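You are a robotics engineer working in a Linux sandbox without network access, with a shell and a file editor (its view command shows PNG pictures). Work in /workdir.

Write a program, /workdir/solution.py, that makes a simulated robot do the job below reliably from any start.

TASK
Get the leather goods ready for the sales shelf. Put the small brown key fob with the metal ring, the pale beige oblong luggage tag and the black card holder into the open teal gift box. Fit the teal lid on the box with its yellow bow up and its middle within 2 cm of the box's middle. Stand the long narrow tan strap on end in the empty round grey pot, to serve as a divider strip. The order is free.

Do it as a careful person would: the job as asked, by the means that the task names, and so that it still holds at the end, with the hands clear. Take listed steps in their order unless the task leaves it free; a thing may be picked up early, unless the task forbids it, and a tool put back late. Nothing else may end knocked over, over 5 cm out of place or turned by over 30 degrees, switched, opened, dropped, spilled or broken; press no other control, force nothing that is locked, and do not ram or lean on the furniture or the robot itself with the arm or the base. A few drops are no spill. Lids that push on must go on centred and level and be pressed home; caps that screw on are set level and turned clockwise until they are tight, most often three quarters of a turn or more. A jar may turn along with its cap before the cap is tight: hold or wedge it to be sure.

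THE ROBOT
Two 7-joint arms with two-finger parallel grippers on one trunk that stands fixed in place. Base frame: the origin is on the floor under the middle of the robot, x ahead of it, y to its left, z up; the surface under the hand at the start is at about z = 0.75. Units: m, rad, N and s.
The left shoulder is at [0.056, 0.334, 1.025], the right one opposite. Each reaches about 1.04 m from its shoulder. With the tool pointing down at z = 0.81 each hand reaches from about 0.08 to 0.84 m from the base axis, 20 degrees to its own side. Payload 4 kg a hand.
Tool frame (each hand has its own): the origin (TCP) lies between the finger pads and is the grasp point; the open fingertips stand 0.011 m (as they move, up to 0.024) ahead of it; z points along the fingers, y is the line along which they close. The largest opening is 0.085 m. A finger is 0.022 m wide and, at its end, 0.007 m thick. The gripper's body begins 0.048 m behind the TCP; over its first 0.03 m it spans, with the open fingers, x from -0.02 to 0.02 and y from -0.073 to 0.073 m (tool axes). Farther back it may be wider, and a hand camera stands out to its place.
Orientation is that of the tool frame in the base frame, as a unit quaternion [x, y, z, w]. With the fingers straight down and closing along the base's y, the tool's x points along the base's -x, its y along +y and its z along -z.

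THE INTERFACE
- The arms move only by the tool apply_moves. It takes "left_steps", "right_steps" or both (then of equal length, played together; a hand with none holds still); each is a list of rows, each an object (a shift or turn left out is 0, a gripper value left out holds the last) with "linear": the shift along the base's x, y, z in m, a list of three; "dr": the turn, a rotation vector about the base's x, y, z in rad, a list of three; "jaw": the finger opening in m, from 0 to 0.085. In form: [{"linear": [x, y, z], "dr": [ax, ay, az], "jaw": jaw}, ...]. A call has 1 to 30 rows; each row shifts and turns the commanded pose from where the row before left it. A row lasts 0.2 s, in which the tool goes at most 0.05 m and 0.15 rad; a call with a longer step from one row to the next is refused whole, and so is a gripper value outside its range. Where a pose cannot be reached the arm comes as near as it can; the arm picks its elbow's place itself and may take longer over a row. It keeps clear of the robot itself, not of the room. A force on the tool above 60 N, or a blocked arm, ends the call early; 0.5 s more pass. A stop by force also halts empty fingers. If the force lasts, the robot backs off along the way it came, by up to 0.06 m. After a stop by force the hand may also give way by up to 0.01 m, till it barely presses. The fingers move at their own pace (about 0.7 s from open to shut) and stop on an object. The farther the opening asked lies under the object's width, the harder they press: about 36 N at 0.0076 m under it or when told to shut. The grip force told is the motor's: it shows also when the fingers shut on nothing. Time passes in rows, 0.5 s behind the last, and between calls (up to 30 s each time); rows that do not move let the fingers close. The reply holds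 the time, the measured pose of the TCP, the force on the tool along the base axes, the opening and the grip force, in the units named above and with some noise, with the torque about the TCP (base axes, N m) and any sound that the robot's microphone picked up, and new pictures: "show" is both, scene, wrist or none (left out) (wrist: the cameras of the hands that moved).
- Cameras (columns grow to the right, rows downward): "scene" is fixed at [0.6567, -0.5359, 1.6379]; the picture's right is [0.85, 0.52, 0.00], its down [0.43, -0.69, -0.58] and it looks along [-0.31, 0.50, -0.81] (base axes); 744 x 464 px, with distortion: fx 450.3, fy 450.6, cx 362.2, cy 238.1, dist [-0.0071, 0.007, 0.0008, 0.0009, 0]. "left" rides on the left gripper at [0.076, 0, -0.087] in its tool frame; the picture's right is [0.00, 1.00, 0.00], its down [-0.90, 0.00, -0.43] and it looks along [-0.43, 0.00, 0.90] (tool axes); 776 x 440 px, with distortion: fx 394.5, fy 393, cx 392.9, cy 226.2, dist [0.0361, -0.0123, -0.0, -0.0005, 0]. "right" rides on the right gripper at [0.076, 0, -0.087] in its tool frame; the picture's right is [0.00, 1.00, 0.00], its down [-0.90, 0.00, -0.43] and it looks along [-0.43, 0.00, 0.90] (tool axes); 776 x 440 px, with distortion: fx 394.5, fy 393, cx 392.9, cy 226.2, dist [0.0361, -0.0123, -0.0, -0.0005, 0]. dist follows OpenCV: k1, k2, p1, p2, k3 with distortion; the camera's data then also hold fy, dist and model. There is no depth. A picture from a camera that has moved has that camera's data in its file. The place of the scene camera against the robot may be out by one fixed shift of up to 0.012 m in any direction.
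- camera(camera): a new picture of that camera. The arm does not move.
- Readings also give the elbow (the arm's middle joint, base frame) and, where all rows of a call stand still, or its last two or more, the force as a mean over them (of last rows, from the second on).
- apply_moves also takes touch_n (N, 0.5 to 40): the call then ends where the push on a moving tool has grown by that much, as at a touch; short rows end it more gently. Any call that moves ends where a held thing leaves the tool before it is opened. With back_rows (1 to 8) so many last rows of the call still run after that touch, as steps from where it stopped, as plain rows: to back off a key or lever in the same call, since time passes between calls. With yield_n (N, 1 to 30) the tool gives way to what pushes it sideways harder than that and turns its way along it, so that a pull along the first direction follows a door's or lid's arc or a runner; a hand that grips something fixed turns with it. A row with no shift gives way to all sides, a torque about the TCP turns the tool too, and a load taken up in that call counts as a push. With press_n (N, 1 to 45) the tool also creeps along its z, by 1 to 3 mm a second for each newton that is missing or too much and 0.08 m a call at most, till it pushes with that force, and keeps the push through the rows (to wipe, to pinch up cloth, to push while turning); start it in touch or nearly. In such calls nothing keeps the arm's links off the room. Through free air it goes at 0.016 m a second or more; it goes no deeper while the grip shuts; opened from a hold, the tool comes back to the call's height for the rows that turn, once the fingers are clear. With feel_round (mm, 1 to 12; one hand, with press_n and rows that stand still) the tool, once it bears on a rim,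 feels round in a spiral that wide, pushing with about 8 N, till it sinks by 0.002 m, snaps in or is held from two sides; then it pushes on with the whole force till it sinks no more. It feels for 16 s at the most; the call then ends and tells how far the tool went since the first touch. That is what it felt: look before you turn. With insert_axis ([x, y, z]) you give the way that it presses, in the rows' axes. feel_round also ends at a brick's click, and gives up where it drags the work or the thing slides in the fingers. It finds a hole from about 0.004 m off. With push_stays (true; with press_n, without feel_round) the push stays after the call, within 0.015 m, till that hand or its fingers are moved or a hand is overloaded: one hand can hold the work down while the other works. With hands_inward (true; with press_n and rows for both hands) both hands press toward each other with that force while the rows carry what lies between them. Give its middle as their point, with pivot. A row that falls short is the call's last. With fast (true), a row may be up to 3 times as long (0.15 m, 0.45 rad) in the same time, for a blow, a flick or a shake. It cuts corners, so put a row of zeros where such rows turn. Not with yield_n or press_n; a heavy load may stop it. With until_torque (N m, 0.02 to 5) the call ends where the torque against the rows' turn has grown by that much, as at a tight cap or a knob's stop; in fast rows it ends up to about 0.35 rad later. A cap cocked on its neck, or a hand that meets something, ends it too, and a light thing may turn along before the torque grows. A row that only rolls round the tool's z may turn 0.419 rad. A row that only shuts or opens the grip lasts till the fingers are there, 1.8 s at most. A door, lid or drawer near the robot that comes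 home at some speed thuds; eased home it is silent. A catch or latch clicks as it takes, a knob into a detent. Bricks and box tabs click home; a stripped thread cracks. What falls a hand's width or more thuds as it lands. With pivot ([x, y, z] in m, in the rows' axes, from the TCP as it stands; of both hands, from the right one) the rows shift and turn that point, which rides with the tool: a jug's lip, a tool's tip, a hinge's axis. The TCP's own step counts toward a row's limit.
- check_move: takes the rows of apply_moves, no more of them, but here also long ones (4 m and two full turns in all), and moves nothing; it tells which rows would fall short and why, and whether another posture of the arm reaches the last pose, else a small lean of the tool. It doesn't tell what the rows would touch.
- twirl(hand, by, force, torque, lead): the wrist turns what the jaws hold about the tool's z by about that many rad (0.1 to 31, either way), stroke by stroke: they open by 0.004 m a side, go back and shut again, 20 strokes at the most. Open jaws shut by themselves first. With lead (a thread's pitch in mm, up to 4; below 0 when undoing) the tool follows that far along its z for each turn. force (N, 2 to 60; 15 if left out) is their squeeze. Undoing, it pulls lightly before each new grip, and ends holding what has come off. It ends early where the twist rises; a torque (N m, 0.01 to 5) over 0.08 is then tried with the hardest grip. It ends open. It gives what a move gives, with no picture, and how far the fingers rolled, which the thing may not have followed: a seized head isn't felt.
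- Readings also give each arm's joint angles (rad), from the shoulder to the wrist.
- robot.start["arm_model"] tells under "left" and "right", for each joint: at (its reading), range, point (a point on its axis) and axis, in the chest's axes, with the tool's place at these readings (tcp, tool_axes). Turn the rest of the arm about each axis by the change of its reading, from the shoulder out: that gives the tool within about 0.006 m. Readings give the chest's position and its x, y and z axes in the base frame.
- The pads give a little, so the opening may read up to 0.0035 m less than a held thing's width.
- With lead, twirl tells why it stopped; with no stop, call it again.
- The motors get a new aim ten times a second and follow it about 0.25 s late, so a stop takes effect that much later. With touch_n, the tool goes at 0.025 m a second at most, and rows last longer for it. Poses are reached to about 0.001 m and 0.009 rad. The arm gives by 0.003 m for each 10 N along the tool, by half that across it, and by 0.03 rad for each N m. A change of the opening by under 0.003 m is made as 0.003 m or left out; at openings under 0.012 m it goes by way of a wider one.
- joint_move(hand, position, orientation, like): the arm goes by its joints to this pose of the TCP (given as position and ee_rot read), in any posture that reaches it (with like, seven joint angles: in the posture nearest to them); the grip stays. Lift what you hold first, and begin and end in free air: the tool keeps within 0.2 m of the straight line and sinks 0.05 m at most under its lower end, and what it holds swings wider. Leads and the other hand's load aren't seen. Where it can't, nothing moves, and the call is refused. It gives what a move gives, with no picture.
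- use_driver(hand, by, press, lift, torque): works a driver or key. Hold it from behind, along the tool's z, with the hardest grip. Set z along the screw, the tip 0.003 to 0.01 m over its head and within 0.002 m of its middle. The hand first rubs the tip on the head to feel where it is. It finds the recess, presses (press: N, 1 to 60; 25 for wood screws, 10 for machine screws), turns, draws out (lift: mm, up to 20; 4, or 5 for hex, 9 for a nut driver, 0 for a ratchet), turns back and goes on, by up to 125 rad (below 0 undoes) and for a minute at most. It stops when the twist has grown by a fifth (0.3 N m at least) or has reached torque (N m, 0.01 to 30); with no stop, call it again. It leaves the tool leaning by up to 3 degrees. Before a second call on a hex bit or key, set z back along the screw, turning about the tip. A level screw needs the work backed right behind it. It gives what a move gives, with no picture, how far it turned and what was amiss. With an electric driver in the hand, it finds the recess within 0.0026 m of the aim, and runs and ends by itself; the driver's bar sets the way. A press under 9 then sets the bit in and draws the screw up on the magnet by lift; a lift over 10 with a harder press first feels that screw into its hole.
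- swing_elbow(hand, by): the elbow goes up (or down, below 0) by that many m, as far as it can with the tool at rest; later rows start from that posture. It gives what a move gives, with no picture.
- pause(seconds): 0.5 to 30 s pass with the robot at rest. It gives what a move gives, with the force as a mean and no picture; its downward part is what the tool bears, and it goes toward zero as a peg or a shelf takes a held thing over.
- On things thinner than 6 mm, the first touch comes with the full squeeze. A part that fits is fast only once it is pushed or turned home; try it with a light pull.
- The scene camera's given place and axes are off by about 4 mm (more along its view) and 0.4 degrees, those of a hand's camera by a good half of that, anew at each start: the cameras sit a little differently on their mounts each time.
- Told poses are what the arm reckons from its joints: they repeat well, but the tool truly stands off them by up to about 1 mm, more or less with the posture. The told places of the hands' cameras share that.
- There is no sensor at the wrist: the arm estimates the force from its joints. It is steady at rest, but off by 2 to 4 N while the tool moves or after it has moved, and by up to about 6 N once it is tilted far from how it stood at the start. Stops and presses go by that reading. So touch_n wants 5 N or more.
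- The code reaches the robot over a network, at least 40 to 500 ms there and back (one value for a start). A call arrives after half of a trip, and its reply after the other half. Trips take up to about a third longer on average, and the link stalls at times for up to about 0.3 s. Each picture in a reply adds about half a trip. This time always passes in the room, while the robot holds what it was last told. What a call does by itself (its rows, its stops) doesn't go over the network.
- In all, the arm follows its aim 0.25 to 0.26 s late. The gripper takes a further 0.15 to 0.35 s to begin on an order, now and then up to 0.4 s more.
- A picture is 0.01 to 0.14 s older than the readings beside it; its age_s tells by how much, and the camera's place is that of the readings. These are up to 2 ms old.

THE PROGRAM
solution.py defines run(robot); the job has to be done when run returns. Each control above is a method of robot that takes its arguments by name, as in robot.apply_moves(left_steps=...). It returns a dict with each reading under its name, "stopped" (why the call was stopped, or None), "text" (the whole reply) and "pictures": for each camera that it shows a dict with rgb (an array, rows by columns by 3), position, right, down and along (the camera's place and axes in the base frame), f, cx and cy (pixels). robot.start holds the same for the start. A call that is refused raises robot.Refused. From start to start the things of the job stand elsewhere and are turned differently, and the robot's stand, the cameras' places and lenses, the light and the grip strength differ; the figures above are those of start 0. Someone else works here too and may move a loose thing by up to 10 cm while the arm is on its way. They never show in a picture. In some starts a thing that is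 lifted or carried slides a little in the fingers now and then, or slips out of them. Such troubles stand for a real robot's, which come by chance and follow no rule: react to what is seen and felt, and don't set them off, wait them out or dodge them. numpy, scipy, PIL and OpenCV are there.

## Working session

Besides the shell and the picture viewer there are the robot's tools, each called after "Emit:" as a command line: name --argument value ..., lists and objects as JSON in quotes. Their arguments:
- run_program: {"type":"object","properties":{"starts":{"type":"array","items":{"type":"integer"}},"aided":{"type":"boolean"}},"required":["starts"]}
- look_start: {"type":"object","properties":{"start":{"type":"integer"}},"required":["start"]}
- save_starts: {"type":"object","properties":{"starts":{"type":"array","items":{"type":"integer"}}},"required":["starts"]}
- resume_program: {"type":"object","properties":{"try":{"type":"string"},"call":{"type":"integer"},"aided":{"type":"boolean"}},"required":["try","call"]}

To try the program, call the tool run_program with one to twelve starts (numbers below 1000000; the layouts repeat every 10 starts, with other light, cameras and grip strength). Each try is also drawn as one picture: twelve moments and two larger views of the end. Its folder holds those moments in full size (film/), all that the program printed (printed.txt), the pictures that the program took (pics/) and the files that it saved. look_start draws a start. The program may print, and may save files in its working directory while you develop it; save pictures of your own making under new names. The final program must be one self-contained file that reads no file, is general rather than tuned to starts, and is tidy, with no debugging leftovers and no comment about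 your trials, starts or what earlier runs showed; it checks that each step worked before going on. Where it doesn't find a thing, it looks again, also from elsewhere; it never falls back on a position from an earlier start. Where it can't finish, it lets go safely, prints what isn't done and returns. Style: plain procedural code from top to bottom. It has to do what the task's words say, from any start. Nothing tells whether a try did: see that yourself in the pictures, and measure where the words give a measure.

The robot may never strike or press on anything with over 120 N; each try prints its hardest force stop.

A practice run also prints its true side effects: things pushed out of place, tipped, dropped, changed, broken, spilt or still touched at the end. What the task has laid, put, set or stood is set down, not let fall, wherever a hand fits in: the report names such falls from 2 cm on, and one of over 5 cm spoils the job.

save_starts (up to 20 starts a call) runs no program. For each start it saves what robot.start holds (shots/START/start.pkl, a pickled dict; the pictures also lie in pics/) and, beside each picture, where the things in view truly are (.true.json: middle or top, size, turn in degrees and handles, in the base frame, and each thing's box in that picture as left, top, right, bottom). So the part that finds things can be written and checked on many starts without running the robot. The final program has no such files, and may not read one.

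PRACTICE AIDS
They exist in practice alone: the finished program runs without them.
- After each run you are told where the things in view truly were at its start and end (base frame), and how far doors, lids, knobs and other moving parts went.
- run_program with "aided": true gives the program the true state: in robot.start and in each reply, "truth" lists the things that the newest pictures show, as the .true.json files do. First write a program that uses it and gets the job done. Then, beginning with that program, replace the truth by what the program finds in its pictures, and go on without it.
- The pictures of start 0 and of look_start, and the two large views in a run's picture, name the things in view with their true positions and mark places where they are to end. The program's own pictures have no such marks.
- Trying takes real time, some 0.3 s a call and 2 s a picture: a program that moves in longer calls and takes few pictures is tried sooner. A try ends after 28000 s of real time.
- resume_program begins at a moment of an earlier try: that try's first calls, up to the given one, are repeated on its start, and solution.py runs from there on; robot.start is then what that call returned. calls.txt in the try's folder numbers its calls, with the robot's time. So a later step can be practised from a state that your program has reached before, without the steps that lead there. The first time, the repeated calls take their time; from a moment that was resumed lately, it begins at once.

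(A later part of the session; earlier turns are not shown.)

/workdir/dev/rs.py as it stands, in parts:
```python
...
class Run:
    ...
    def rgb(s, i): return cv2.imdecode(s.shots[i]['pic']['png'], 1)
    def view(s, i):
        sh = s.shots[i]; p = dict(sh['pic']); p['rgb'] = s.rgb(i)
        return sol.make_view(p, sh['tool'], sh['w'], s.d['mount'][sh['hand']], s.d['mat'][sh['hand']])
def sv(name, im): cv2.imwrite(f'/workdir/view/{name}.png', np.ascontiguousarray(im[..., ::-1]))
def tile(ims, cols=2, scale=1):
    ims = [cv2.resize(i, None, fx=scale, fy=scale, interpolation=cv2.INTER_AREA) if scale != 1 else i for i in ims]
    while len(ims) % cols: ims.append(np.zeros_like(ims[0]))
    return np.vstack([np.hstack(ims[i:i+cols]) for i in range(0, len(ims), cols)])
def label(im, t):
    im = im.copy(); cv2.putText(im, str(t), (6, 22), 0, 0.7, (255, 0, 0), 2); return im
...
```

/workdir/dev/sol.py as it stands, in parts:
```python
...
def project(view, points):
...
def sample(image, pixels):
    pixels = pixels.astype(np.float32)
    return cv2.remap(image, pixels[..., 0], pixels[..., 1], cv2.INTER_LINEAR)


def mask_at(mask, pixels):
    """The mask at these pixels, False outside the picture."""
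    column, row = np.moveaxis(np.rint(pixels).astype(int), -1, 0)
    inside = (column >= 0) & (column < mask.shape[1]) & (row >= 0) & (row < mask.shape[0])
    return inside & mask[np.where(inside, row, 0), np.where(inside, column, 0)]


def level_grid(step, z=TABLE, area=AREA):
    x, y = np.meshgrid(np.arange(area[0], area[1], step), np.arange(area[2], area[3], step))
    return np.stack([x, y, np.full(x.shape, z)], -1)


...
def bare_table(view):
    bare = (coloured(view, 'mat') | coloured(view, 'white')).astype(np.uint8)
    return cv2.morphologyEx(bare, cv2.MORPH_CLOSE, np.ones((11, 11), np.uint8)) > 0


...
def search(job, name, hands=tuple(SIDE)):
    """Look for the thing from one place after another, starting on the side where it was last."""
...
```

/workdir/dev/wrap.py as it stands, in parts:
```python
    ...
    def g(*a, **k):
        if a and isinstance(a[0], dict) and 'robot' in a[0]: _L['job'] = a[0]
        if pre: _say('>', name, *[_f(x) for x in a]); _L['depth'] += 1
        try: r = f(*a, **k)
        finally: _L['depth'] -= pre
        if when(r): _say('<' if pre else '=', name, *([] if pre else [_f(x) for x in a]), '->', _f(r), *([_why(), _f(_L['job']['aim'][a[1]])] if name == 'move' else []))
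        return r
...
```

Emit:
run_program --starts '[0,4,7,8,3]' --aided true

```text
start 0: the program ran to its end; ended at 737 s after 434 calls; force stops 0; side effects: none; picture: runs/014_start0/film.png
truly, at the start (base frame, m): leather key fob middle [0.583, 0.253, 0.753], turned -170.0 degrees; gift box top [0.482, 0.11, 0.754], turned -161.0 degrees; leather luggage tag middle [0.448, -0.125, 0.751], turned 32.0 degrees; plain card holder middle [0.461, 0.365, 0.753], turned 125.0 degrees; box lid middle [0.645, -0.113, 0.776], turned -92.0 degrees; gift box middle [0.482, 0.11, 0.798], turned -161.0 degrees; leather strap middle [0.505, -0.003, 0.751], turned 85.0 degrees; brush pot top [0.492, -0.356, 0.754], turned -87.0 degrees; brush pot middle [0.492, -0.356, 0.792], turned -87.0 degrees
truly, at the end (base frame, m): leather key fob middle [0.583, 0.253, 0.753], turned -170.0 degrees; leather luggage tag middle [0.454, -0.122, 0.751], turned 44.0 degrees; plain card holder middle [0.461, 0.365, 0.753], turned 125.0 degrees; box lid middle [0.645, -0.113, 0.776], turned -92.0 degrees; gift box middle [0.556, 0.128, 0.798], turned -161.0 degrees; leather strap middle [0.455, 0.025, 0.751], turned -108.0 degrees; brush pot top [0.492, -0.356, 0.754], turned -87.0 degrees; brush pot middle [0.492, -0.356, 0.792], turned -87.0 degrees; brown cat holder middle [0.693, 0.18, 0.753], turned 96.0 degrees; brown whisker middle [0.713, 0.157, 0.756], turned -62.0 degrees; memo pad middle [0.788, 0.057, 0.754], turned 136.0 degrees; pattern sheet middle [0.788, 0.046, 0.75], its own corners [[0.852, 0.049, 0.752], [0.806, 0.107, 0.75], [0.723, 0.042, 0.75], [0.769, -0.016, 0.75]], 100% lying open
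truly, parts that move: rivet press lever turns from 0 (shut) to 55 (open) degrees: -0 at the start, -0 to -0 on the way, -0 at the end; rivet press ram slides from 0 (shut) to 26 (open) mm: -0 at the start, -0 to -0 on the way, -0 at the end

start 4: the program ran to its end; ended at 634 s after 417 calls; force stops 0; side effects: none; picture: runs/014_start4/film.png
truly, at the start (base frame, m): leather key fob middle [0.429, 0.302, 0.753], turned -93.0 degrees; gift box top [0.402, -0.028, 0.754], turned 12.0 degrees; leather luggage tag middle [0.522, -0.145, 0.751], turned -140.0 degrees; plain card holder middle [0.351, 0.177, 0.753], turned -163.0 degrees; box lid middle [0.507, -0.305, 0.776], turned 4.0 degrees; gift box middle [0.402, -0.028, 0.798], turned 12.0 degrees; leather strap middle [0.31, -0.159, 0.751], turned 75.0 degrees; brush pot top [0.377, -0.283, 0.754], turned 0.0 degrees; rivet press lever middle [0.728, 0.284, 1.039], turned to -0.0 degrees (shut 0.0, open 55.0); rivet press ram middle [0.69, 0.25, 0.895], slid to -0.0 (shut 0.0, open 0.026); brush pot middle [0.377, -0.283, 0.792], turned 0.0 degrees; brown whisker middle [0.588, 0.155, 0.756], turned -62.0 degrees; brown whisker middle [0.594, 0.105, 0.756], turned 74.0 degrees; brown nose middle [0.601, 0.131, 0.755], turned 96.0 degrees; brown cat holder middle [0.593, 0.13, 0.753], turned 96.0 degrees; crooked brown whisker middle [0.609, 0.159, 0.756], turned 144.0 degrees
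truly, at the end (base frame, m): leather key fob middle [0.429, 0.302, 0.753], turned -93.0 degrees; leather luggage tag middle [0.537, -0.14, 0.751], turned -136.0 degrees; plain card holder middle [0.351, 0.177, 0.753], turned -163.0 degrees; box lid middle [0.507, -0.305, 0.776], turned 4.0 degrees; gift box middle [0.431, -0.016, 0.798], turned 16.0 degrees; leather strap middle [0.311, -0.078, 0.751], turned 119.0 degrees; brush pot top [0.377, -0.283, 0.754], turned 0.0 degrees; brush pot middle [0.377, -0.283, 0.792], turned 0.0 degrees; hot stamp press middle [0.672, 0.485, 0.862], turned 90.0 degrees; nylon mallet middle [0.643, 0.364, 0.77], turned -1.0 degrees; brown whisker middle [0.594, 0.105, 0.756], turned 74.0 degrees
truly, parts that move: rivet press lever turns from 0 (shut) to 55 (open) degrees: -0 at the start, -0 to -0 on the way, -0 at the end; rivet press ram slides from 0 (shut) to 26 (open) mm: -0 at the start, -0 to -0 on the way, -0 at the end; hot stamp ram slides from 0 (shut) to 26 (open) mm: -0 at the start, -0 to -0 on the way, -0 at the end

start 7: the program ran to its end; ended at 571 s after 379 calls; force stops 0; side effects: none; picture: runs/014_start7/film.png
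truly, at the start (base frame, m): leather key fob middle [0.581, 0.233, 0.753], turned -30.0 degrees; gift box top [0.59, 0.1, 0.754], turned 90.0 degrees; leather luggage tag middle [0.576, -0.4, 0.751], turned 101.0 degrees; plain card holder middle [0.417, 0.386, 0.753], turned 37.0 degrees; box lid middle [0.685, -0.242, 0.776], turned 175.0 degrees; gift box middle [0.59, 0.1, 0.798], turned 90.0 degrees; leather strap middle [0.435, -0.058, 0.751], turned -10.0 degrees; brush pot top [0.433, -0.318, 0.754], turned -129.0 degrees; brush pot middle [0.433, -0.318, 0.792], turned -129.0 degrees; rivet press lever middle [0.828, 0.334, 1.039], turned to -0.0 degrees (shut 0.0, open 55.0)
truly, at the end (base frame, m): leather key fob middle [0.581, 0.233, 0.753], turned -30.0 degrees; leather luggage tag middle [0.591, -0.392, 0.756], turned 113.0 degrees; plain card holder middle [0.417, 0.386, 0.753], turned 37.0 degrees; box lid middle [0.685, -0.242, 0.776], turned 175.0 degrees; gift box middle [0.59, 0.1, 0.798], turned 90.0 degrees; leather strap middle [0.44, -0.038, 0.751], turned -13.0 degrees; brush pot top [0.433, -0.318, 0.754], turned -129.0 degrees; brush pot middle [0.433, -0.318, 0.792], turned -129.0 degrees; leather patch middle [0.787, -0.103, 0.756], turned 105.0 degrees; leather patch middle [0.787, -0.105, 0.754], turned 107.0 degrees; leather patch middle [0.787, -0.105, 0.752], turned 107.0 degrees; leather patch middle [0.788, -0.101, 0.753], turned 104.0 degrees; leather patch middle [0.787, -0.102, 0.751], turned 105.0 degrees; brown whisker middle [0.694, 0.155, 0.756], turned 74.0 degrees; brown whisker middle [0.713, 0.157, 0.756], turned -62.0 degrees; brown cat holder middle [0.693, 0.18, 0.753], turned 96.0 degrees
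truly, parts that move: rivet press lever turns from 0 (shut) to 55 (open) degrees: -0 at the start, -0 to -0 on the way, -0 at the end; rivet press ram slides from 0 (shut) to 26 (open) mm: -0 at the start, -0 to -0 on the way, -0 at the end

start 8: the program ran to its end; ended at 595 s after 373 calls; force stops 0; side effects: none; picture: runs/014_start8/film.png
truly, at the start (base frame, m): leather key fob middle [0.443, 0.379, 0.753], turned 62.0 degrees; gift box top [0.328, 0.048, 0.754], turned 16.0 degrees; leather luggage tag middle [0.483, -0.307, 0.751], turned 66.0 degrees; plain card holder middle [0.329, 0.264, 0.753], turned 149.0 degrees; box lid middle [0.518, -0.011, 0.776], turned -32.0 degrees; gift box middle [0.328, 0.048, 0.798], turned 16.0 degrees; leather strap middle [0.322, -0.155, 0.751], turned 80.0 degrees; brush pot top [0.596, -0.218, 0.754], turned 146.0 degrees; brush pot middle [0.596, -0.218, 0.792], turned 146.0 degrees; rivet press lever middle [0.728, 0.334, 1.039], turned to -0.0 degrees (shut 0.0, open 55.0); leather patch middle [0.687, -0.104, 0.756], turned 105.0 degrees; leather patch middle [0.687, -0.105, 0.754], turned 106.0 degrees
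truly, at the end (base frame, m): leather key fob middle [0.443, 0.379, 0.753], turned 62.0 degrees; leather luggage tag middle [0.487, -0.307, 0.751], turned 67.0 degrees; plain card holder middle [0.329, 0.264, 0.753], turned 149.0 degrees; box lid middle [0.518, -0.011, 0.776], turned -32.0 degrees; gift box middle [0.328, 0.048, 0.798], turned 16.0 degrees; leather strap middle [0.382, -0.195, 0.751], turned 58.0 degrees; brush pot top [0.596, -0.218, 0.754], turned 146.0 degrees; brush pot middle [0.596, -0.218, 0.792], turned 146.0 degrees; leather patch middle [0.687, -0.104, 0.756], turned 105.0 degrees; leather patch middle [0.687, -0.105, 0.754], turned 106.0 degrees; leather patch middle [0.687, -0.105, 0.752], turned 107.0 degrees; leather patch middle [0.688, -0.101, 0.753], turned 104.0 degrees; leather patch middle [0.687, -0.102, 0.751], turned 105.0 degrees; rivet press lever middle [0.728, 0.334, 1.039], turned to -0.0 degrees (shut 0.0, open 55.0); rivet press ram middle [0.69, 0.3, 0.895], slid to -0.0 (shut 0.0, open 0.026); nylon mallet middle [0.643, 0.413, 0.77], turned -1.0 degrees
truly, parts that move: rivet press lever turns from 0 (shut) to 55 (open) degrees: -0 at the start, -0 to -0 on the way, -0 at the end; rivet press ram slides from 0 (shut) to 26 (open) mm: -0 at the start, -0 to -0 on the way, -0 at the end

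start 3: the program ran to its end; ended at 706 s after 396 calls; force stops 0; side effects: none; picture: runs/014_start3/film.png
truly, at the start (base frame, m): leather key fob middle [0.365, 0.418, 0.753], turned 142.0 degrees; gift box top [0.54, 0.15, 0.754], turned 90.0 degrees; leather luggage tag middle [0.372, -0.369, 0.751], turned -63.0 degrees; plain card holder middle [0.413, 0.268, 0.753], turned 84.0 degrees; box lid middle [0.452, -0.074, 0.776], turned 14.0 degrees; gift box middle [0.54, 0.15, 0.798], turned 90.0 degrees; leather strap middle [0.348, -0.026, 0.751], turned 158.0 degrees; brush pot top [0.7, -0.2, 0.754], turned 50.0 degrees; rivet press lever middle [0.778, 0.384, 1.039], turned to -0.0 degrees (shut 0.0, open 55.0); rivet press ram middle [0.74, 0.35, 0.895], slid to -0.0 (shut 0.0, open 0.026)
truly, at the end (base frame, m): leather key fob middle [0.365, 0.418, 0.753], turned 142.0 degrees; gift box top [0.54, 0.15, 0.754], turned 90.0 degrees; leather luggage tag middle [0.376, -0.371, 0.751], turned -62.0 degrees; plain card holder middle [0.413, 0.268, 0.753], turned 84.0 degrees; box lid middle [0.452, -0.074, 0.776], turned 14.0 degrees; gift box middle [0.54, 0.15, 0.798], turned 90.0 degrees; leather strap middle [0.349, -0.008, 0.751], turned 156.0 degrees; brush pot top [0.7, -0.2, 0.754], turned 50.0 degrees; brown whisker middle [0.644, 0.205, 0.756], turned 74.0 degrees; brown whisker middle [0.663, 0.207, 0.756], turned -62.0 degrees; brown cat holder middle [0.644, 0.23, 0.753], turned 96.0 degrees; brown nose middle [0.651, 0.231, 0.755], turned 96.0 degrees; brown whisker middle [0.638, 0.254, 0.756], turned -62.0 degrees; crooked brown whisker middle [0.659, 0.259, 0.756], turned 144.0 degrees; pattern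 sheet middle [0.738, 0.096, 0.75], its own corners [[0.802, 0.099, 0.752], [0.756, 0.157, 0.75], [0.673, 0.092, 0.75], [0.719, 0.034, 0.75]], 100% lying open; memo pad middle [0.738, 0.106, 0.754], turned 136.0 degrees
truly, parts that move: rivet press lever turns from 0 (shut) to 55 (open) degrees: -0 at the start, -0 to -0 on the way, -0 at the end; rivet press ram slides from 0 (shut) to 26 (open) mm: -0 at the start, -0 to -0 on the way, -0 at the end
```

```bash
cd /workdir && for s in 0 4 7 8 3; do echo "== $s"; grep EXP runs/014_start$s/log.txt | sed 's/luggage //' | cut -c1-135; done; for s in 0 4 8; do grep -B1 -A0 "back" runs/014_start$s/log.txt | grep -c "left the tool"; done
```

```text
== 0
  124  EXP strap -0.26 0 kept 21 s 29.6/36 29.6/36 29.6/36 29.6/36 29.6/36 29.6/36 29.6/36 29.6/36 29.6/36 29.6/36 29.6/36 29.6/36
  168  EXP tag 0 1 LOST 6 s 59.6/9 59.6/9 56.2/0
  246  EXP strap 0 0 kept 20 s 29.6/36 29.6/35 29.6/36 29.6/36 29.6/36 29.6/36 29.6/36 29.6/36 29.6/36 29.6/36 29.6/36 29.6/35
  336  EXP tag 0 0 kept 21 s 59.6/36 59.6/36 59.6/36 59.6/36 59.6/36 59.6/36 59.6/36 59.6/36 59.6/36 59.6/36 59.6/35 59.6/36
  430  EXP strap -0.26 1 not taken
  503  EXP strap -0.26 1 not taken
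  562  EXP tag 0 0 LOST 6 s 59.6/36 59.6/35 48.1/2
  604  EXP strap 0 0 LOST 10 s 29.2/36 29.2/35 29.2/35 29.2/36 0.0/29
  656  EXP tag 0 1 kept 20 s 59.6/10 59.6/10 59.6/9 59.6/10 59.6/10 59.6/10 59.6/10 59.6/10 59.6/10 59.6/10 59.6/10 59.6/10
  723  EXP strap -0.26 0 kept 21 s 29.2/36 29.2/36 29.2/36 29.2/36 29.2/36 29.2/36 29.2/35 29.2/36 29.2/36 29.2/35 29.2/36 29.2/36
== 4
   75  EXP strap -0.26 0 LOST 11 s 29.3/28 29.3/28 29.3/28 29.3/28 29.3/28 29.3/28 0.0/16
  149  EXP tag 0 1 not taken
  219  EXP strap 0 0 kept 18 s 29.5/28 29.5/28 29.5/28 29.5/27 29.5/28 29.5/27 29.5/28 29.5/28 29.5/28 29.5/28 29.5/28 29.5/28
  279  EXP tag 0 0 kept 18 s 59.5/28 59.5/27 59.5/28 59.5/28 59.5/27 59.5/28 59.2/28 59.2/28 59.2/28 59.2/27 59.2/27 59.2/27
  359  EXP strap -0.26 1 LOST 3 s 29.5/8
  394  EXP strap -0.26 1 LOST 4 s 29.5/8 29.5/8
  446  EXP tag 0 0 LOST 12 s 59.5/28 59.5/27 59.5/28 59.5/27 59.5/27 59.5/28 59.5/28 48.0/2
  494  EXP strap 0 0 kept 18 s 29.5/28 29.5/27 29.5/28 29.3/28 29.3/28 29.3/28 29.3/28 29.3/28 29.3/28 29.3/28 29.3/28 29.3/28
  579  EXP tag 0 1 not taken
  622  EXP strap -0.26 0 kept 18 s 29.5/28 29.5/28 29.5/29 29.5/28 29.5/28 29.3/28 29.3/28 29.3/28 29.3/28 29.3/28 29.3/28 29.3/28
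== 7
   85  EXP strap -0.26 0 kept 19 s 29.2/33 29.2/33 29.2/33 29.2/33 29.2/32 29.2/33 29.2/32 29.2/33 29.2/33 29.2/33 29.2/33 29.2/33
  153  EXP tag 0 1 LOST 7 s 59.8/10 59.8/9 59.8/10 56.2/0
  200  EXP strap 0 0 kept 19 s 29.5/33 29.5/32 29.5/33 29.5/33 29.5/33 29.5/33 29.5/33 29.5/32 29.5/33 29.5/33 29.5/33 29.5/33
  254  EXP tag 0 0 LOST 19 s 59.8/33 59.8/32 59.8/33 59.8/33 59.8/33 59.8/33 59.8/33 59.8/32 59.8/32 59.8/33 59.8/33 48.2/0
  302  EXP strap -0.26 1 kept 19 s 29.2/9 29.2/9 29.2/10 29.2/9 29.2/9 29.2/10 29.2/9 29.2/9 29.2/9 29.2/9 29.2/9 29.2/9
  345  EXP strap -0.26 1 LOST 10 s 29.2/9 29.2/10 29.2/9 29.2/9 29.2/9 25.6/0
  393  EXP tag 0 0 kept 19 s 59.8/32 59.8/32 59.8/33 59.8/33 59.8/32 59.8/32 59.8/33 59.8/32 59.8/32 59.8/32 59.8/33 59.8/32
  441  EXP strap 0 0 kept 19 s 29.2/33 29.2/33 29.2/32 29.2/32 29.2/32 29.2/33 29.2/33 29.2/32 29.2/33 29.2/33 29.2/33 29.2/33
  483  EXP tag 0 1 LOST 6 s 59.8/9 59.8/10 56.2/0
  559  EXP strap -0.26 0 kept 19 s 29.2/33 29.2/33 29.2/33 29.2/32 29.2/33 29.2/33 29.2/33 29.2/32 29.2/33 29.2/33 29.2/33 29.2/32
== 8
  114  EXP strap -0.26 0 kept 20 s 29.1/30 29.1/30 29.1/30 29.1/30 29.1/29 29.1/30 29.1/29 29.1/30 29.1/30 29.1/29 29.1/30 29.1/30
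  156  EXP tag 0 1 LOST 3 s 56.1/0
  229  EXP strap 0 0 kept 20 s 29.5/30 29.5/30 29.5/30 29.5/30 29.5/29 29.5/30 29.5/30 29.5/30 29.5/30 29.5/29 29.5/30 29.5/30
  271  EXP tag 0 0 LOST 3 s 48.0/0
  322  EXP strap -0.26 1 kept 20 s 29.1/8 29.1/8 29.1/9 29.1/9 29.1/8 29.1/9 29.1/9 29.1/9 29.1/9 29.1/9 29.1/9 29.1/10
  400  EXP strap -0.26 1 kept 20 s 29.1/9 29.1/8 29.1/9 29.1/8 29.1/9 29.1/9 29.1/8 29.1/8 29.1/8 29.1/9 29.1/9 29.1/9
  448  EXP tag 0 0 LOST 9 s 59.5/30 59.5/30 59.5/30 59.5/30 35.7/2
  495  EXP strap 0 0 LOST 16 s 29.5/30 29.5/30 29.5/30 29.5/29 29.1/30 29.1/30 29.1/30 29.1/30 0.0/24
  547  EXP tag 0 1 kept 19 s 59.5/8 59.5/9 59.5/9 59.5/9 59.5/9 59.5/9 59.5/8 59.5/9 59.5/8 59.5/9 59.5/8 59.5/9
  590  EXP strap -0.26 0 LOST 4 s 29.1/30 0.0/24
== 3
   98  EXP strap -0.26 0 kept 22 s 29.2/39 29.2/39 29.2/39 29.2/38 29.2/39 29.2/39 29.2/39 29.2/39 29.2/39 29.2/39 29.2/39 29.2/39
  159  EXP tag 0 1 kept 22 s 59.5/11 59.5/11 59.5/11 59.5/11 59.5/11 59.5/11 59.5/11 59.5/11 59.5/11 59.5/12 59.5/11 59.5/11
  249  EXP strap 0 0 kept 22 s 29.6/39 29.6/39 29.6/38 29.6/39 29.6/39 29.6/39 29.6/39 29.6/39 29.6/39 29.6/39 29.6/39 29.6/39
  312  EXP tag 0 0 kept 22 s 59.2/39 59.2/39 59.2/38 59.2/39 59.2/39 59.2/39 59.2/39 59.2/38 59.2/38 59.2/38 59.2/38 59.2/38
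  374  EXP strap -0.26 1 kept 22 s 29.2/11 29.2/11 29.2/11 29.2/11 29.2/11 29.2/11 29.2/11 29.2/11 29.2/11 29.2/11 29.2/11 29.2/11
  436  EXP strap -0.26 1 kept 22 s 29.2/10 29.2/10 29.2/10 29.2/10 29.2/10 29.2/10 29.2/10 29.2/10 29.2/10 29.2/10 29.2/10 29.2/10
  500  EXP tag 0 0 kept 22 s 59.5/38 59.5/38 59.5/39 59.5/38 59.5/39 59.5/39 59.5/39 59.5/38 59.5/39 59.5/39 59.5/38 59.5/38
  563  EXP strap 0 0 kept 22 s 29.6/39 29.6/39 29.6/38 29.6/39 29.6/39 29.6/39 29.6/39 29.6/38 29.6/39 29.6/38 29.6/39 29.6/39
  627  EXP tag 0 1 kept 22 s 59.5/11 59.5/11 59.5/11 59.5/12 59.5/11 59.5/11 59.5/11 59.5/12 59.5/11 59.5/11 59.5/11 59.5/11
  691  EXP strap -0.26 0 kept 24 s 29.2/39 29.2/38 29.2/39 29.2/39 29.2/39 29.2/39 29.2/39 29.2/39 29.2/38 29.2/39 29.2/38 29.2/39
0
0
1
```

```bash
cd /workdir && cat > dev/drops.py <<'EOF'
import sys,re,glob,numpy as np
for run in sys.argv[1:]:
  for d in sorted(glob.glob(f'/workdir/runs/{run}_start*')):
    L=open(d+'/log.txt').read().split('\n'); name=None
    for i,l in enumerate(L):
        m=re.search(r'fit (card holder|luggage tag|key fob|strap|lid) ',l)
        if m: name=m[1]
        if 'left the tool' in l:
            at=np.array(l.split('[')[-1].strip(']').split(),float)
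            for k in L[i:i+25]:
                m=re.search(r'TRUE %s \[([^\]]*)\] y(-?\d+) t(\d+)'%name,k)
                if m:
                    p=np.array(m[1].split(','),float); c=at[:2]+(.048*np.array([np.cos(at[3]),np.sin(at[3])])*np.cos(at[4]+.26) if name=='strap' else 0)
                    print(run,d[-1],l[:5],'%-12s'%name,'h %.2f tilt %.1f'%(at[2]-.77,at[4]),'-> moved %3.0f mm'%(1000*np.linalg.norm(p[:2]-c)),p,'t',m[3],'shot',re.search(r'shot (\d+)',k)[1]); break
            else: print(run,d[-1],l[:5],name,at[:3],'not seen')
EOF
python dev/drops.py 013 014
```

```text
013 0    73 card holder  h 0.19 tilt -0.0 -> moved  38 mm [0.468 0.095 0.756] t 177 shot 12
013 0   110 luggage tag  h 0.19 tilt -0.0 -> moved 101 mm [ 0.514 -0.043  0.753] t 178 shot 16
013 0   176 luggage tag  h 0.09 tilt -0.0 -> moved  10 mm [ 0.508 -0.061  0.753] t 178 shot 22
013 0   238 luggage tag  h 0.11 tilt 0.0 -> moved   8 mm [0.491 0.107 0.762] t 177 shot 26
013 0   451 strap        h 0.26 tilt 1.1 -> moved 191 mm [ 0.681 -0.347  0.763] t 166 shot 45
013 1   176 luggage tag  h 0.05 tilt -0.0 -> moved  14 mm [0.512 0.067 0.761] t 3 shot 19
013 1   298 strap        h 0.22 tilt -0.2 -> moved  34 mm [ 0.421 -0.135  0.751] t 0 shot 31
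013 1   342 strap        h 0.26 tilt 1.1 -> moved 293 mm [ 0.258 -0.111  0.029] t 25 shot 38
013 2  1091 strap        h 0.26 tilt 0.9 -> moved 224 mm [ 0.444 -0.1    0.751] t 180 shot 100
013 3   351 strap        h 0.26 tilt 0.8 -> moved 203 mm [ 0.833 -0.084  0.751] t 0 shot 33
013 4    59 card holder  h 0.19 tilt 0.0 -> moved  10 mm [0.359 0.181 0.753] t 0 shot 12
013 4    86 card holder  h 0.14 tilt 0.0 -> moved   9 mm [ 0.403 -0.033  0.757] t 0 shot 15
013 4   130 luggage tag  h 0.19 tilt 0.0 -> moved  35 mm [ 0.439 -0.03   0.774] t 29 shot 19
013 4   375 strap        h 0.03 tilt -0.3 -> moved  16 mm [ 0.323 -0.146  0.751] t 0 shot 48
013 5   257 strap        h 0.23 tilt -0.0 -> moved  46 mm [ 0.466 -0.127  0.751] t 0 shot 29
013 5   338 strap        h 0.23 tilt 1.1 -> moved 144 mm [ 0.662 -0.306  0.76 ] t 7 shot 41
013 6   275 strap        h 0.21 tilt 1.1 -> moved 204 mm [ 0.834 -0.061  0.758] t 158 shot 32
013 7   281 strap        h 0.19 tilt -0.3 -> moved  93 mm [ 0.409 -0.155  0.751] t 0 shot 29
013 7   331 strap        h 0.26 tilt 0.9 -> moved 233 mm [ 0.467 -0.113  0.751] t 180 shot 35
013 7   367 strap        h 0.17 tilt -0.3 -> moved  34 mm [ 0.476 -0.138  0.751] t 0 shot 41
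013 7   404 strap        h 0.17 tilt 1.1 -> moved  17 mm [ 0.443 -0.308  0.815] t 67 shot 45
013 8   121 luggage tag  h 0.19 tilt -0.0 -> moved  37 mm [ 0.452 -0.233  0.751] t 0 shot 16
013 8   151 luggage tag  h 0.19 tilt 0.0 -> moved   3 mm [ 0.448 -0.231  0.751] t 0 shot 20
013 8   181 luggage tag  h 0.13 tilt -0.0 -> moved   2 mm [0.328 0.049 0.761] t 3 shot 23
013 8   541 strap        h 0.15 tilt -0.3 -> moved 225 mm [0.2   0.033 0.047] t 0 shot 58
013 9   380 strap        h 0.26 tilt 0.9 -> moved 180 mm [ 0.749 -0.362  0.765] t 179 shot 41
014 0   168 luggage tag  h 0.15 tilt -0.0 -> moved   3 mm [ 0.448 -0.125  0.751] t 0 shot 18
014 0   199 strap        h 0.09 tilt -0.0 -> moved  16 mm [ 0.475 -0.053  0.751] t 0 shot 21
014 0   286 luggage tag  h 0.07 tilt 0.0 -> moved   0 mm [ 0.449 -0.125  0.842] t 0 shot 29
014 0   374 strap [ 0.5291 -0.0682  0.807 ] not seen
014 0   528 luggage tag  h 0.02 tilt -0.0 -> moved   4 mm [ 0.453 -0.121  0.751] t 0 shot 45
014 0   562 luggage tag  h 0.15 tilt 0.0 -> moved   2 mm [ 0.454 -0.123  0.751] t 0 shot 48
014 0   604 strap        h 0.15 tilt -0.0 -> moved  79 mm [0.455 0.025 0.751] t 180 shot 52
014 0   661 luggage tag  h 0.06 tilt 0.0 -> moved   1 mm [ 0.454 -0.122  0.751] t 0 shot 57
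014 4    75 strap        h 0.15 tilt -0.3 -> moved  80 mm [ 0.279 -0.092  0.751] t 0 shot 13
014 4   446 luggage tag  h 0.09 tilt -0.0 -> moved   2 mm [ 0.535 -0.142  0.751] t 0 shot 44
014 4   554 luggage tag  h 0.02 tilt -0.0 -> moved   2 mm [ 0.537 -0.14   0.751] t 0 shot 55
014 7   120 luggage tag  h 0.02 tilt -0.0 -> moved   1 mm [ 0.576 -0.401  0.842] t 0 shot 18
014 7   153 luggage tag  h 0.10 tilt -0.0 -> moved   4 mm [ 0.58  -0.402  0.751] t 0 shot 19
014 7   254 luggage tag  h 0.09 tilt 0.0 -> moved  14 mm [ 0.587 -0.389  0.751] t 0 shot 27
014 7   345 strap        h 0.09 tilt -0.3 -> moved  12 mm [ 0.438 -0.059  0.751] t 0 shot 35
014 7   395 luggage tag  h 0.09 tilt 0.0 -> moved   2 mm [ 0.588 -0.388  0.751] t 0 shot 40
014 7   483 luggage tag  h 0.15 tilt -0.0 -> moved   4 mm [ 0.591 -0.392  0.756] t 5 shot 47
014 7   512 strap        h 0.09 tilt -0.3 -> moved  13 mm [ 0.439 -0.038  0.751] t 0 shot 50
014 8    69 strap        h 0.09 tilt -0.3 -> moved  13 mm [ 0.341 -0.155  0.751] t 0 shot 12
014 8   156 luggage tag  h 0.15 tilt -0.0 -> moved   1 mm [ 0.483 -0.307  0.751] t 0 shot 19
014 8   274 luggage tag [ 0.4829 -0.3064  0.9189] not seen
014 8   448 luggage tag  h 0.15 tilt -0.0 -> moved   3 mm [ 0.486 -0.306  0.751] t 0 shot 44
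014 8   495 strap        h 0.15 tilt 0.0 -> moved   2 mm [ 0.375 -0.197  0.751] t 0 shot 48
014 8   590 strap        h 0.09 tilt -0.3 -> moved   9 mm [ 0.382 -0.195  0.751] t 0 shot 56
```

```bash
cd /workdir/dev && cat > t6.py <<'EOF'
from rs import *
ims=[]
for s in (0,3,4,6,8,9):
    r=Run(f'013_start{s}'); g=level_grid(.002,area=(.18,.96,-.72,.66)); acc=np.zeros(g.shape); n=np.zeros(g.shape[:2]); bare=np.zeros(g.shape[:2],bool)
    for i in range(6):
        v=r.view(i); px=project(v,g); m=mask_at(v['clear'],px); w=m/(1e-4+np.sum((g-v['eye'])[...,:2]**2,-1))**3
        acc+=sample(r.rgb(i),px)*w[...,None]; n+=w; bare|=mask_at(bare_table(v),px)
    im=(acc/np.maximum(n,1e-9)[...,None]).astype(np.uint8); im[~bare]=im[~bare]*.7+np.array([76,0,0])
    ims.append(label(np.ascontiguousarray(im.transpose(1,0,2)[::-1,::-1]),s))
sv('s',tile(ims,2))
EOF
python t6.py
```

```text
(no output)
```

View /workdir/view/s.png

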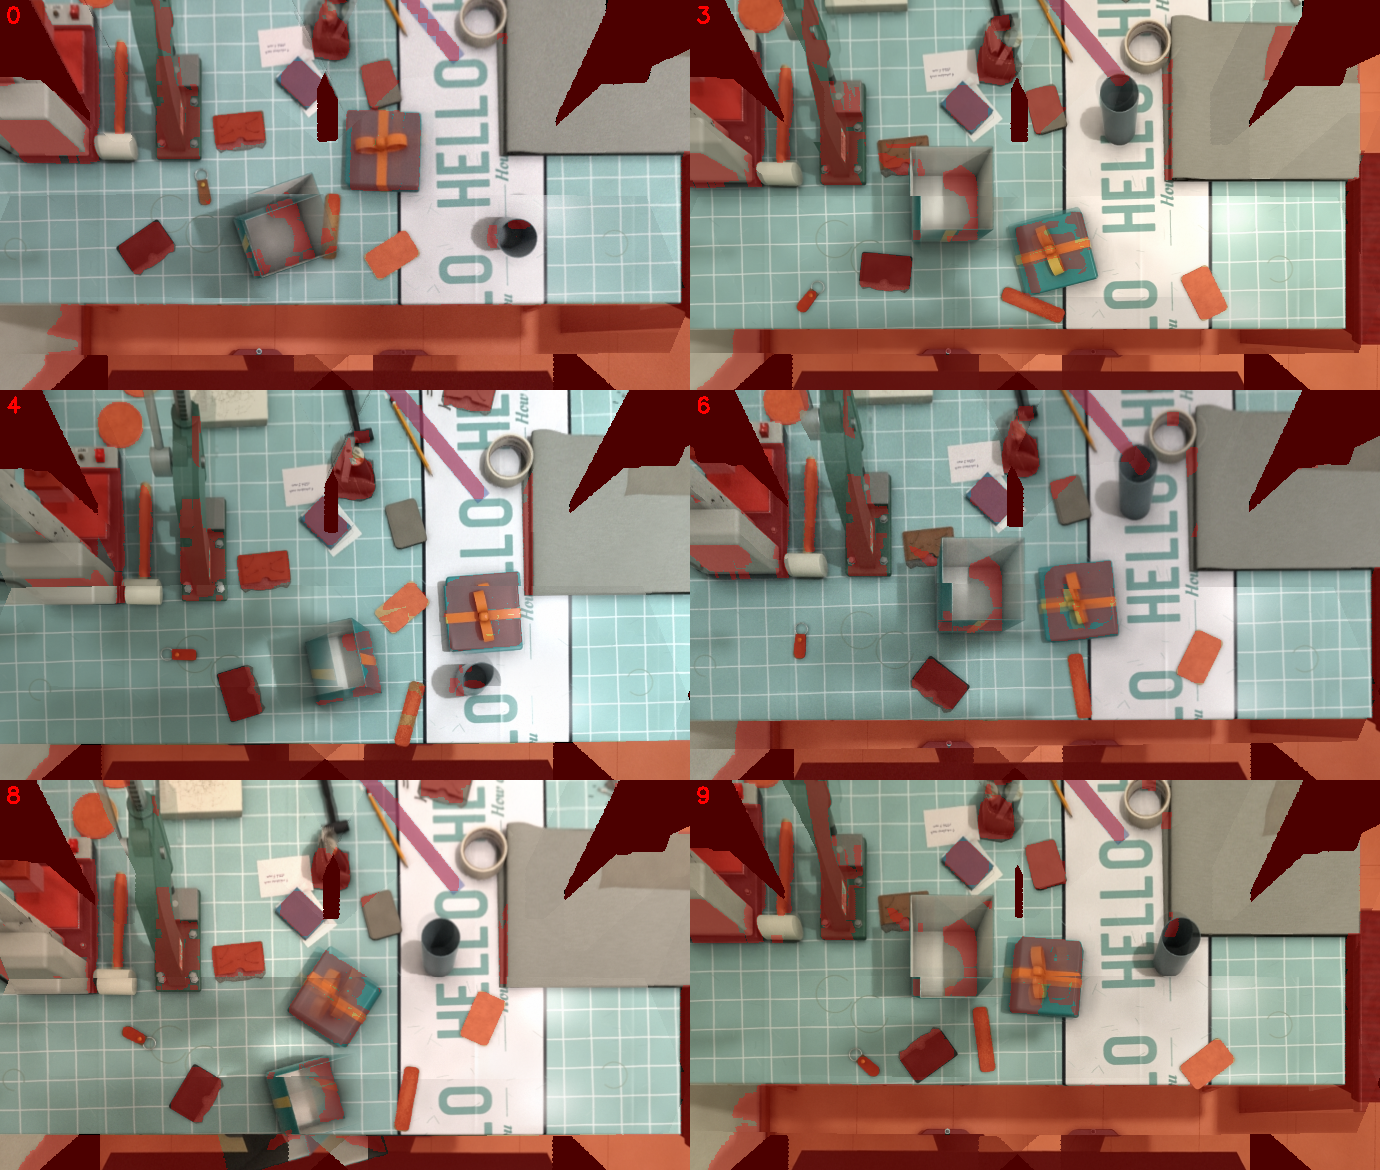

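```bash
cd /workdir && python - <<'EOF'
import re,glob,numpy as np
for d in sorted(glob.glob('runs/01[234]_start*')):
    last={}; L=open(d+'/log.txt').read().split('\n'); touched=set(); cur=None
    for l in L:
        m=re.search(r'(?:fit|make_room +\w+) (card holder|luggage tag|key fob|strap|lid)',l)
        for n,p in re.findall(r'TRUE ([a-z ]+?) \[([^\]]*)\]',l):
            p=np.array(p.split(','),float)
            if n in last and n not in touched and np.linalg.norm(p-last[n][0])>.004: print(d[5:],l[:5],n,last[n][0],'->',p,'%.0f mm'%(1000*np.linalg.norm(p-last[n][0])),l[5:60].strip())
            last[n]=(p,l[:5])
        if m and ('make_room' in l or 'fit' in l): touched.add(m[1])
EOF
grep -n "shot\|take\|lower" runs/014_start0/log.txt | sed -n 11,22p | cut -c1-150
```

```text
013_start0   264 key fob [0.583 0.253 0.753] -> [0.525 0.282 0.753] 65 mm shot 29 left [0.5741 0.2506 0.7728 0.1704 0 0] off [
013_start9   105 luggage tag [ 0.392 -0.376  0.751] -> [ 0.438 -0.406  0.751] 55 mm shot 15 right [0.3912 -0.3745 0.7678 -0.9046 -0 -0]
014_start0    80 box [0.482 0.11  0.798] -> [0.556 0.128 0.798] 76 mm shot 11 right [0.4725 -0.0368 0.9891 -3.221 0 0] off
014_start4   184 box [ 0.402 -0.028  0.798] -> [ 0.411 -0.023  0.798] 10 mm shot 22 right [0.2954 -0.0775 0.9904 0.4213 0 0] off
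014_start4   315 box [ 0.411 -0.023  0.798] -> [ 0.427 -0.017  0.798] 17 mm shot 31 right [0.3099 -0.0751 0.9901 0.4386 0 0] off
12:   52  shot 10 right [0.5047 -0.0034 0.9898 0 0 0] off [-0.6 -0.7 -0.2] w 0.0851
18:   67   = lower  right [0.5108 -0.0081 0.7794 -0.8 0.3 0] 0.008 -> -0.0003045
20:   73  = take  strap strap -> None
22:   80  shot 11 right [0.4725 -0.0368 0.9891 -3.221 0 0] off [2.1 1.5 -0.9] w 0.0851 TRUE strap [0.472, -0.035, 0.751] y85 t0 TRUE box [0.556, 0.128
25:   96  = lower  right [0.4164 -0.0306 0.7742 -0.0802 -0.26 0] 0.006 -> -0.0002673
26:   97  shot 12 right [0.4175 -0.0323 0.7738 -0.0802 -0.26 0] off [1.1 -1.7 -0.1] w 0.0444
28:  103  = take  strap strap -> right
29:  104  shot 13 right [0.4172 -0.0321 0.8604 -0.0802 -0.26 0] off [-0.3 0.2 0.4] w 0.0296 TRUE strap [0.471, -0.036, 0.836] y86 t0
31:  125  shot 14 right [0.4273 -0.0318 0.8602 -0.0802 -0.26 0] off [-0.2 0.5 0.2] w 0.0296 TRUE strap [0.481, -0.036, 0.836] y86 t0
33:  133   = lower  right [0.4175 -0.0323 0.7749 -0.0802 -0.26 0] 0.004 -> 0.0007868
36:  141  shot 15 right [0.4503 -0.1258 0.9895 -1.007 0 0] off [-0 -1.2 -0.5] w 0.0851 TRUE strap [0.472, -0.036, 0.751] y86 t0
41:  154  = lower  right [0.4487 -0.1248 0.7657 -1.004 -0 -0] 0.006 -> -4.453e-05
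```

```bash
cd /workdir && grep -h SHORT runs/013_start3/log.txt | head -1 | cut -c1-420; for s in 2 3 4 6 7 9; do echo "== $s"; grep SHORT runs/013_start$s/log.txt | head -9 | sed -E 's/-> False SHORT//; s/t: [0-9.]+ .*\[/ ... [/' | cut -c1-330; done | head -50
```

```text
  214   = move  left [0.4527 -0.0738 0.99 0 0 0] 0.085 -> False SHORT t: 213.5 left_position: [0.501, 0.0468, 0.99] left_ee_rot: [-0.212, 0.977, -0.001, 0.0] left_force: [-1.5, -0.2, 0.1] left_wrist_torque: [-0.04, -0.05, 0.25] left_gripper_width: 0.0847 left_grasp_force: 0.2 left_joint angles: [3.065, -0.97, 1.644, 1.316, 0.972 [0.501 0.0468 0.99 0.4274 0.0004 0.002]
== 2
  259   = move  right [0.6009 0.1038 0.99 0.1538 -0.0017 0.0041] None   ... [0.5994 0.0912 0.9873 0.1482 -0.0077 0.0046]
== 3
  214   = move  left [0.4527 -0.0738 0.99 0 0 0] 0.085   ... [0.501 0.0468 0.99 0.4274 0.0004 0.002]
  370   = move  right [0.8196 -0.1012 0.99 0 0 0] 0.085   ... [0.7267 -0.1848 0.9897 -0.002 -0.002 -0.002]
  379   = move  right [0.8337 -0.0839 0.99 0 0 0] 0.085   ... [0.7274 -0.1827 0.9883 -0.002 -0.002 -0.002]
  388   = move  right [0.8335 -0.0836 0.99 0 0 0] 0.085   ... [0.7293 -0.1815 0.9885 -0.002 -0.01 -0.004]
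  397   = move  right [0.8339 -0.0838 0.99 0 0 0] 0.085   ... [0.7298 -0.1794 0.9883 -0.002 -0.012 -0.004]
  406   = move  right [0.8338 -0.0836 0.99 0 0 0] 0.085   ... [0.7309 -0.1779 0.9875 -0.002 -0.016 -0.004]
  416   = move  right [0.8334 -0.084 0.99 0 0 0] 0.085   ... [0.7322 -0.1753 0.9873 -0.0021 -0.02 -0.006]
== 4
  207   = move  right [0.4097 -0.0286 0.9306 -1.25 0.0148 0.0501]   ... [0.4107 -0.032 0.949 -1.243 0.0155 0.0333]
  211   = move  right [0.4082 -0.0285 0.9307 -1.251 0.0108 0.0341]   ... [0.4108 -0.0319 0.9485 -1.253 0.0146 0.0378]
  243   = move  right [0.4095 -0.0265 0.9366 -1.256 0.0084 0.0449]   ... [0.4123 -0.0332 0.9679 -1.26 0.0105 0.0399]
  246   = move  right [0.407 -0.0287 0.937 -1.256 0.0034 0.0357]   ... [0.4095 -0.0338 0.956 -1.26 0.0117 0.0382]
  316   = move  right [0.2614 -0.1449 0.7671 -0.2671 -0.1 -0]   ... [0.2632 -0.146 0.7855 -0.2738 -0.0997 -0.0097]
  326   = move  right [0.2578 -0.1438 0.7862 -0.2682 -0.26 -0]   ... [0.2592 -0.1433 0.8719 -0.2689 -0.253 0.0002]
  346    = move  right [0.3045 -0.1585 0.7714 -3.2 0.3 0]   ... [0.3051 -0.1571 0.7904 -3.197 0.2914 -0.008]
  417    = move  right [0.3175 -0.1457 0.7714 0 -0.3 0]   ... [0.3193 -0.1469 0.7904 -0.0009 -0.2971 -0.0062]
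  433    = move  right [0.3174 -0.1455 0.7714 0 -0.3 0]   ... [0.3191 -0.1467 0.7913 -0.0071 -0.2971 -0.0071]
== 6
  247   = move  right [0.7294 -0.2603 1.03 -1.6 0 0] None   ... [0.7206 -0.2566 1.028 -1.643 -0.0098 -0.0018]
  268   = move  right [0.7311 -0.23 1.03 -2.36 1.139 0]   ... [0.7249 -0.262 1.029 -1.61 0.02 -0.0109]
  286   = move  right [0.7302 -0.2023 1.01 -1.6 0 0] 0.085   ... [0.725 -0.2628 1.029 -1.61 0.0186 -0.0095]
== 7
  239   = move  right [0.6011 0.103 0.9896 0.1553 -0.0041 -0.0019] None   ... [0.6008 0.0924 0.9879 0.1521 -0.0123 -0.0031]
== 9
  136   = move  right [0.5907 0.1498 0.96 -0.788 0 0] None   ... [0.5844 0.1265 0.959 -0.7993 -0.0077 -0.0076]
  151   = move  right [0.5898 0.1506 0.96 -0.7838 0 0]   ... [0.5863 0.1486 0.9143 -0.7822 0.0053 -0.0129]
  152   = move  right [0.5863 0.1486 0.96 -0.7822 0.0053 -0.0129]   ... [0.585 0.147 0.9247 -0.7822 0.0043 -0.0156]
  153   = move  right [0.585 0.147 0.96 -0.7822 0.0043 -0.0156]   ... [0.5841 0.1466 0.9337 -0.7813 0.0073 -0.0229]
  154   = move  right [0.5841 0.1466 0.96 -0.7813 0.0073 -0.0229]   ... [0.5826 0.145 0.9466 -0.7795 0.0069 -0.0274]
  156   = move  right [0.5898 0.1506 0.99 -0.7813 0 0] 0.085   ... [0.5811 0.1436 0.959 -0.7796 0.0007 -0.0386]
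  404   = move  right [0.7563 -0.3736 0.99 0 0 0] 0.085   ... [0.7345 -0.3338 1.002 -0.004 -0.002 -0.004]
  409   = move  right [0.7544 -0.3588 0.99 0 0 0] 0.085   ... [0.7359 -0.3358 1.001 -0.004 -0.002 -0.002]
  428   = move  right [0.751 -0.3634 0.99 0 0 0] 0.085   ... [0.7496 -0.3631 0.9601 -0 -0 0.004]
```

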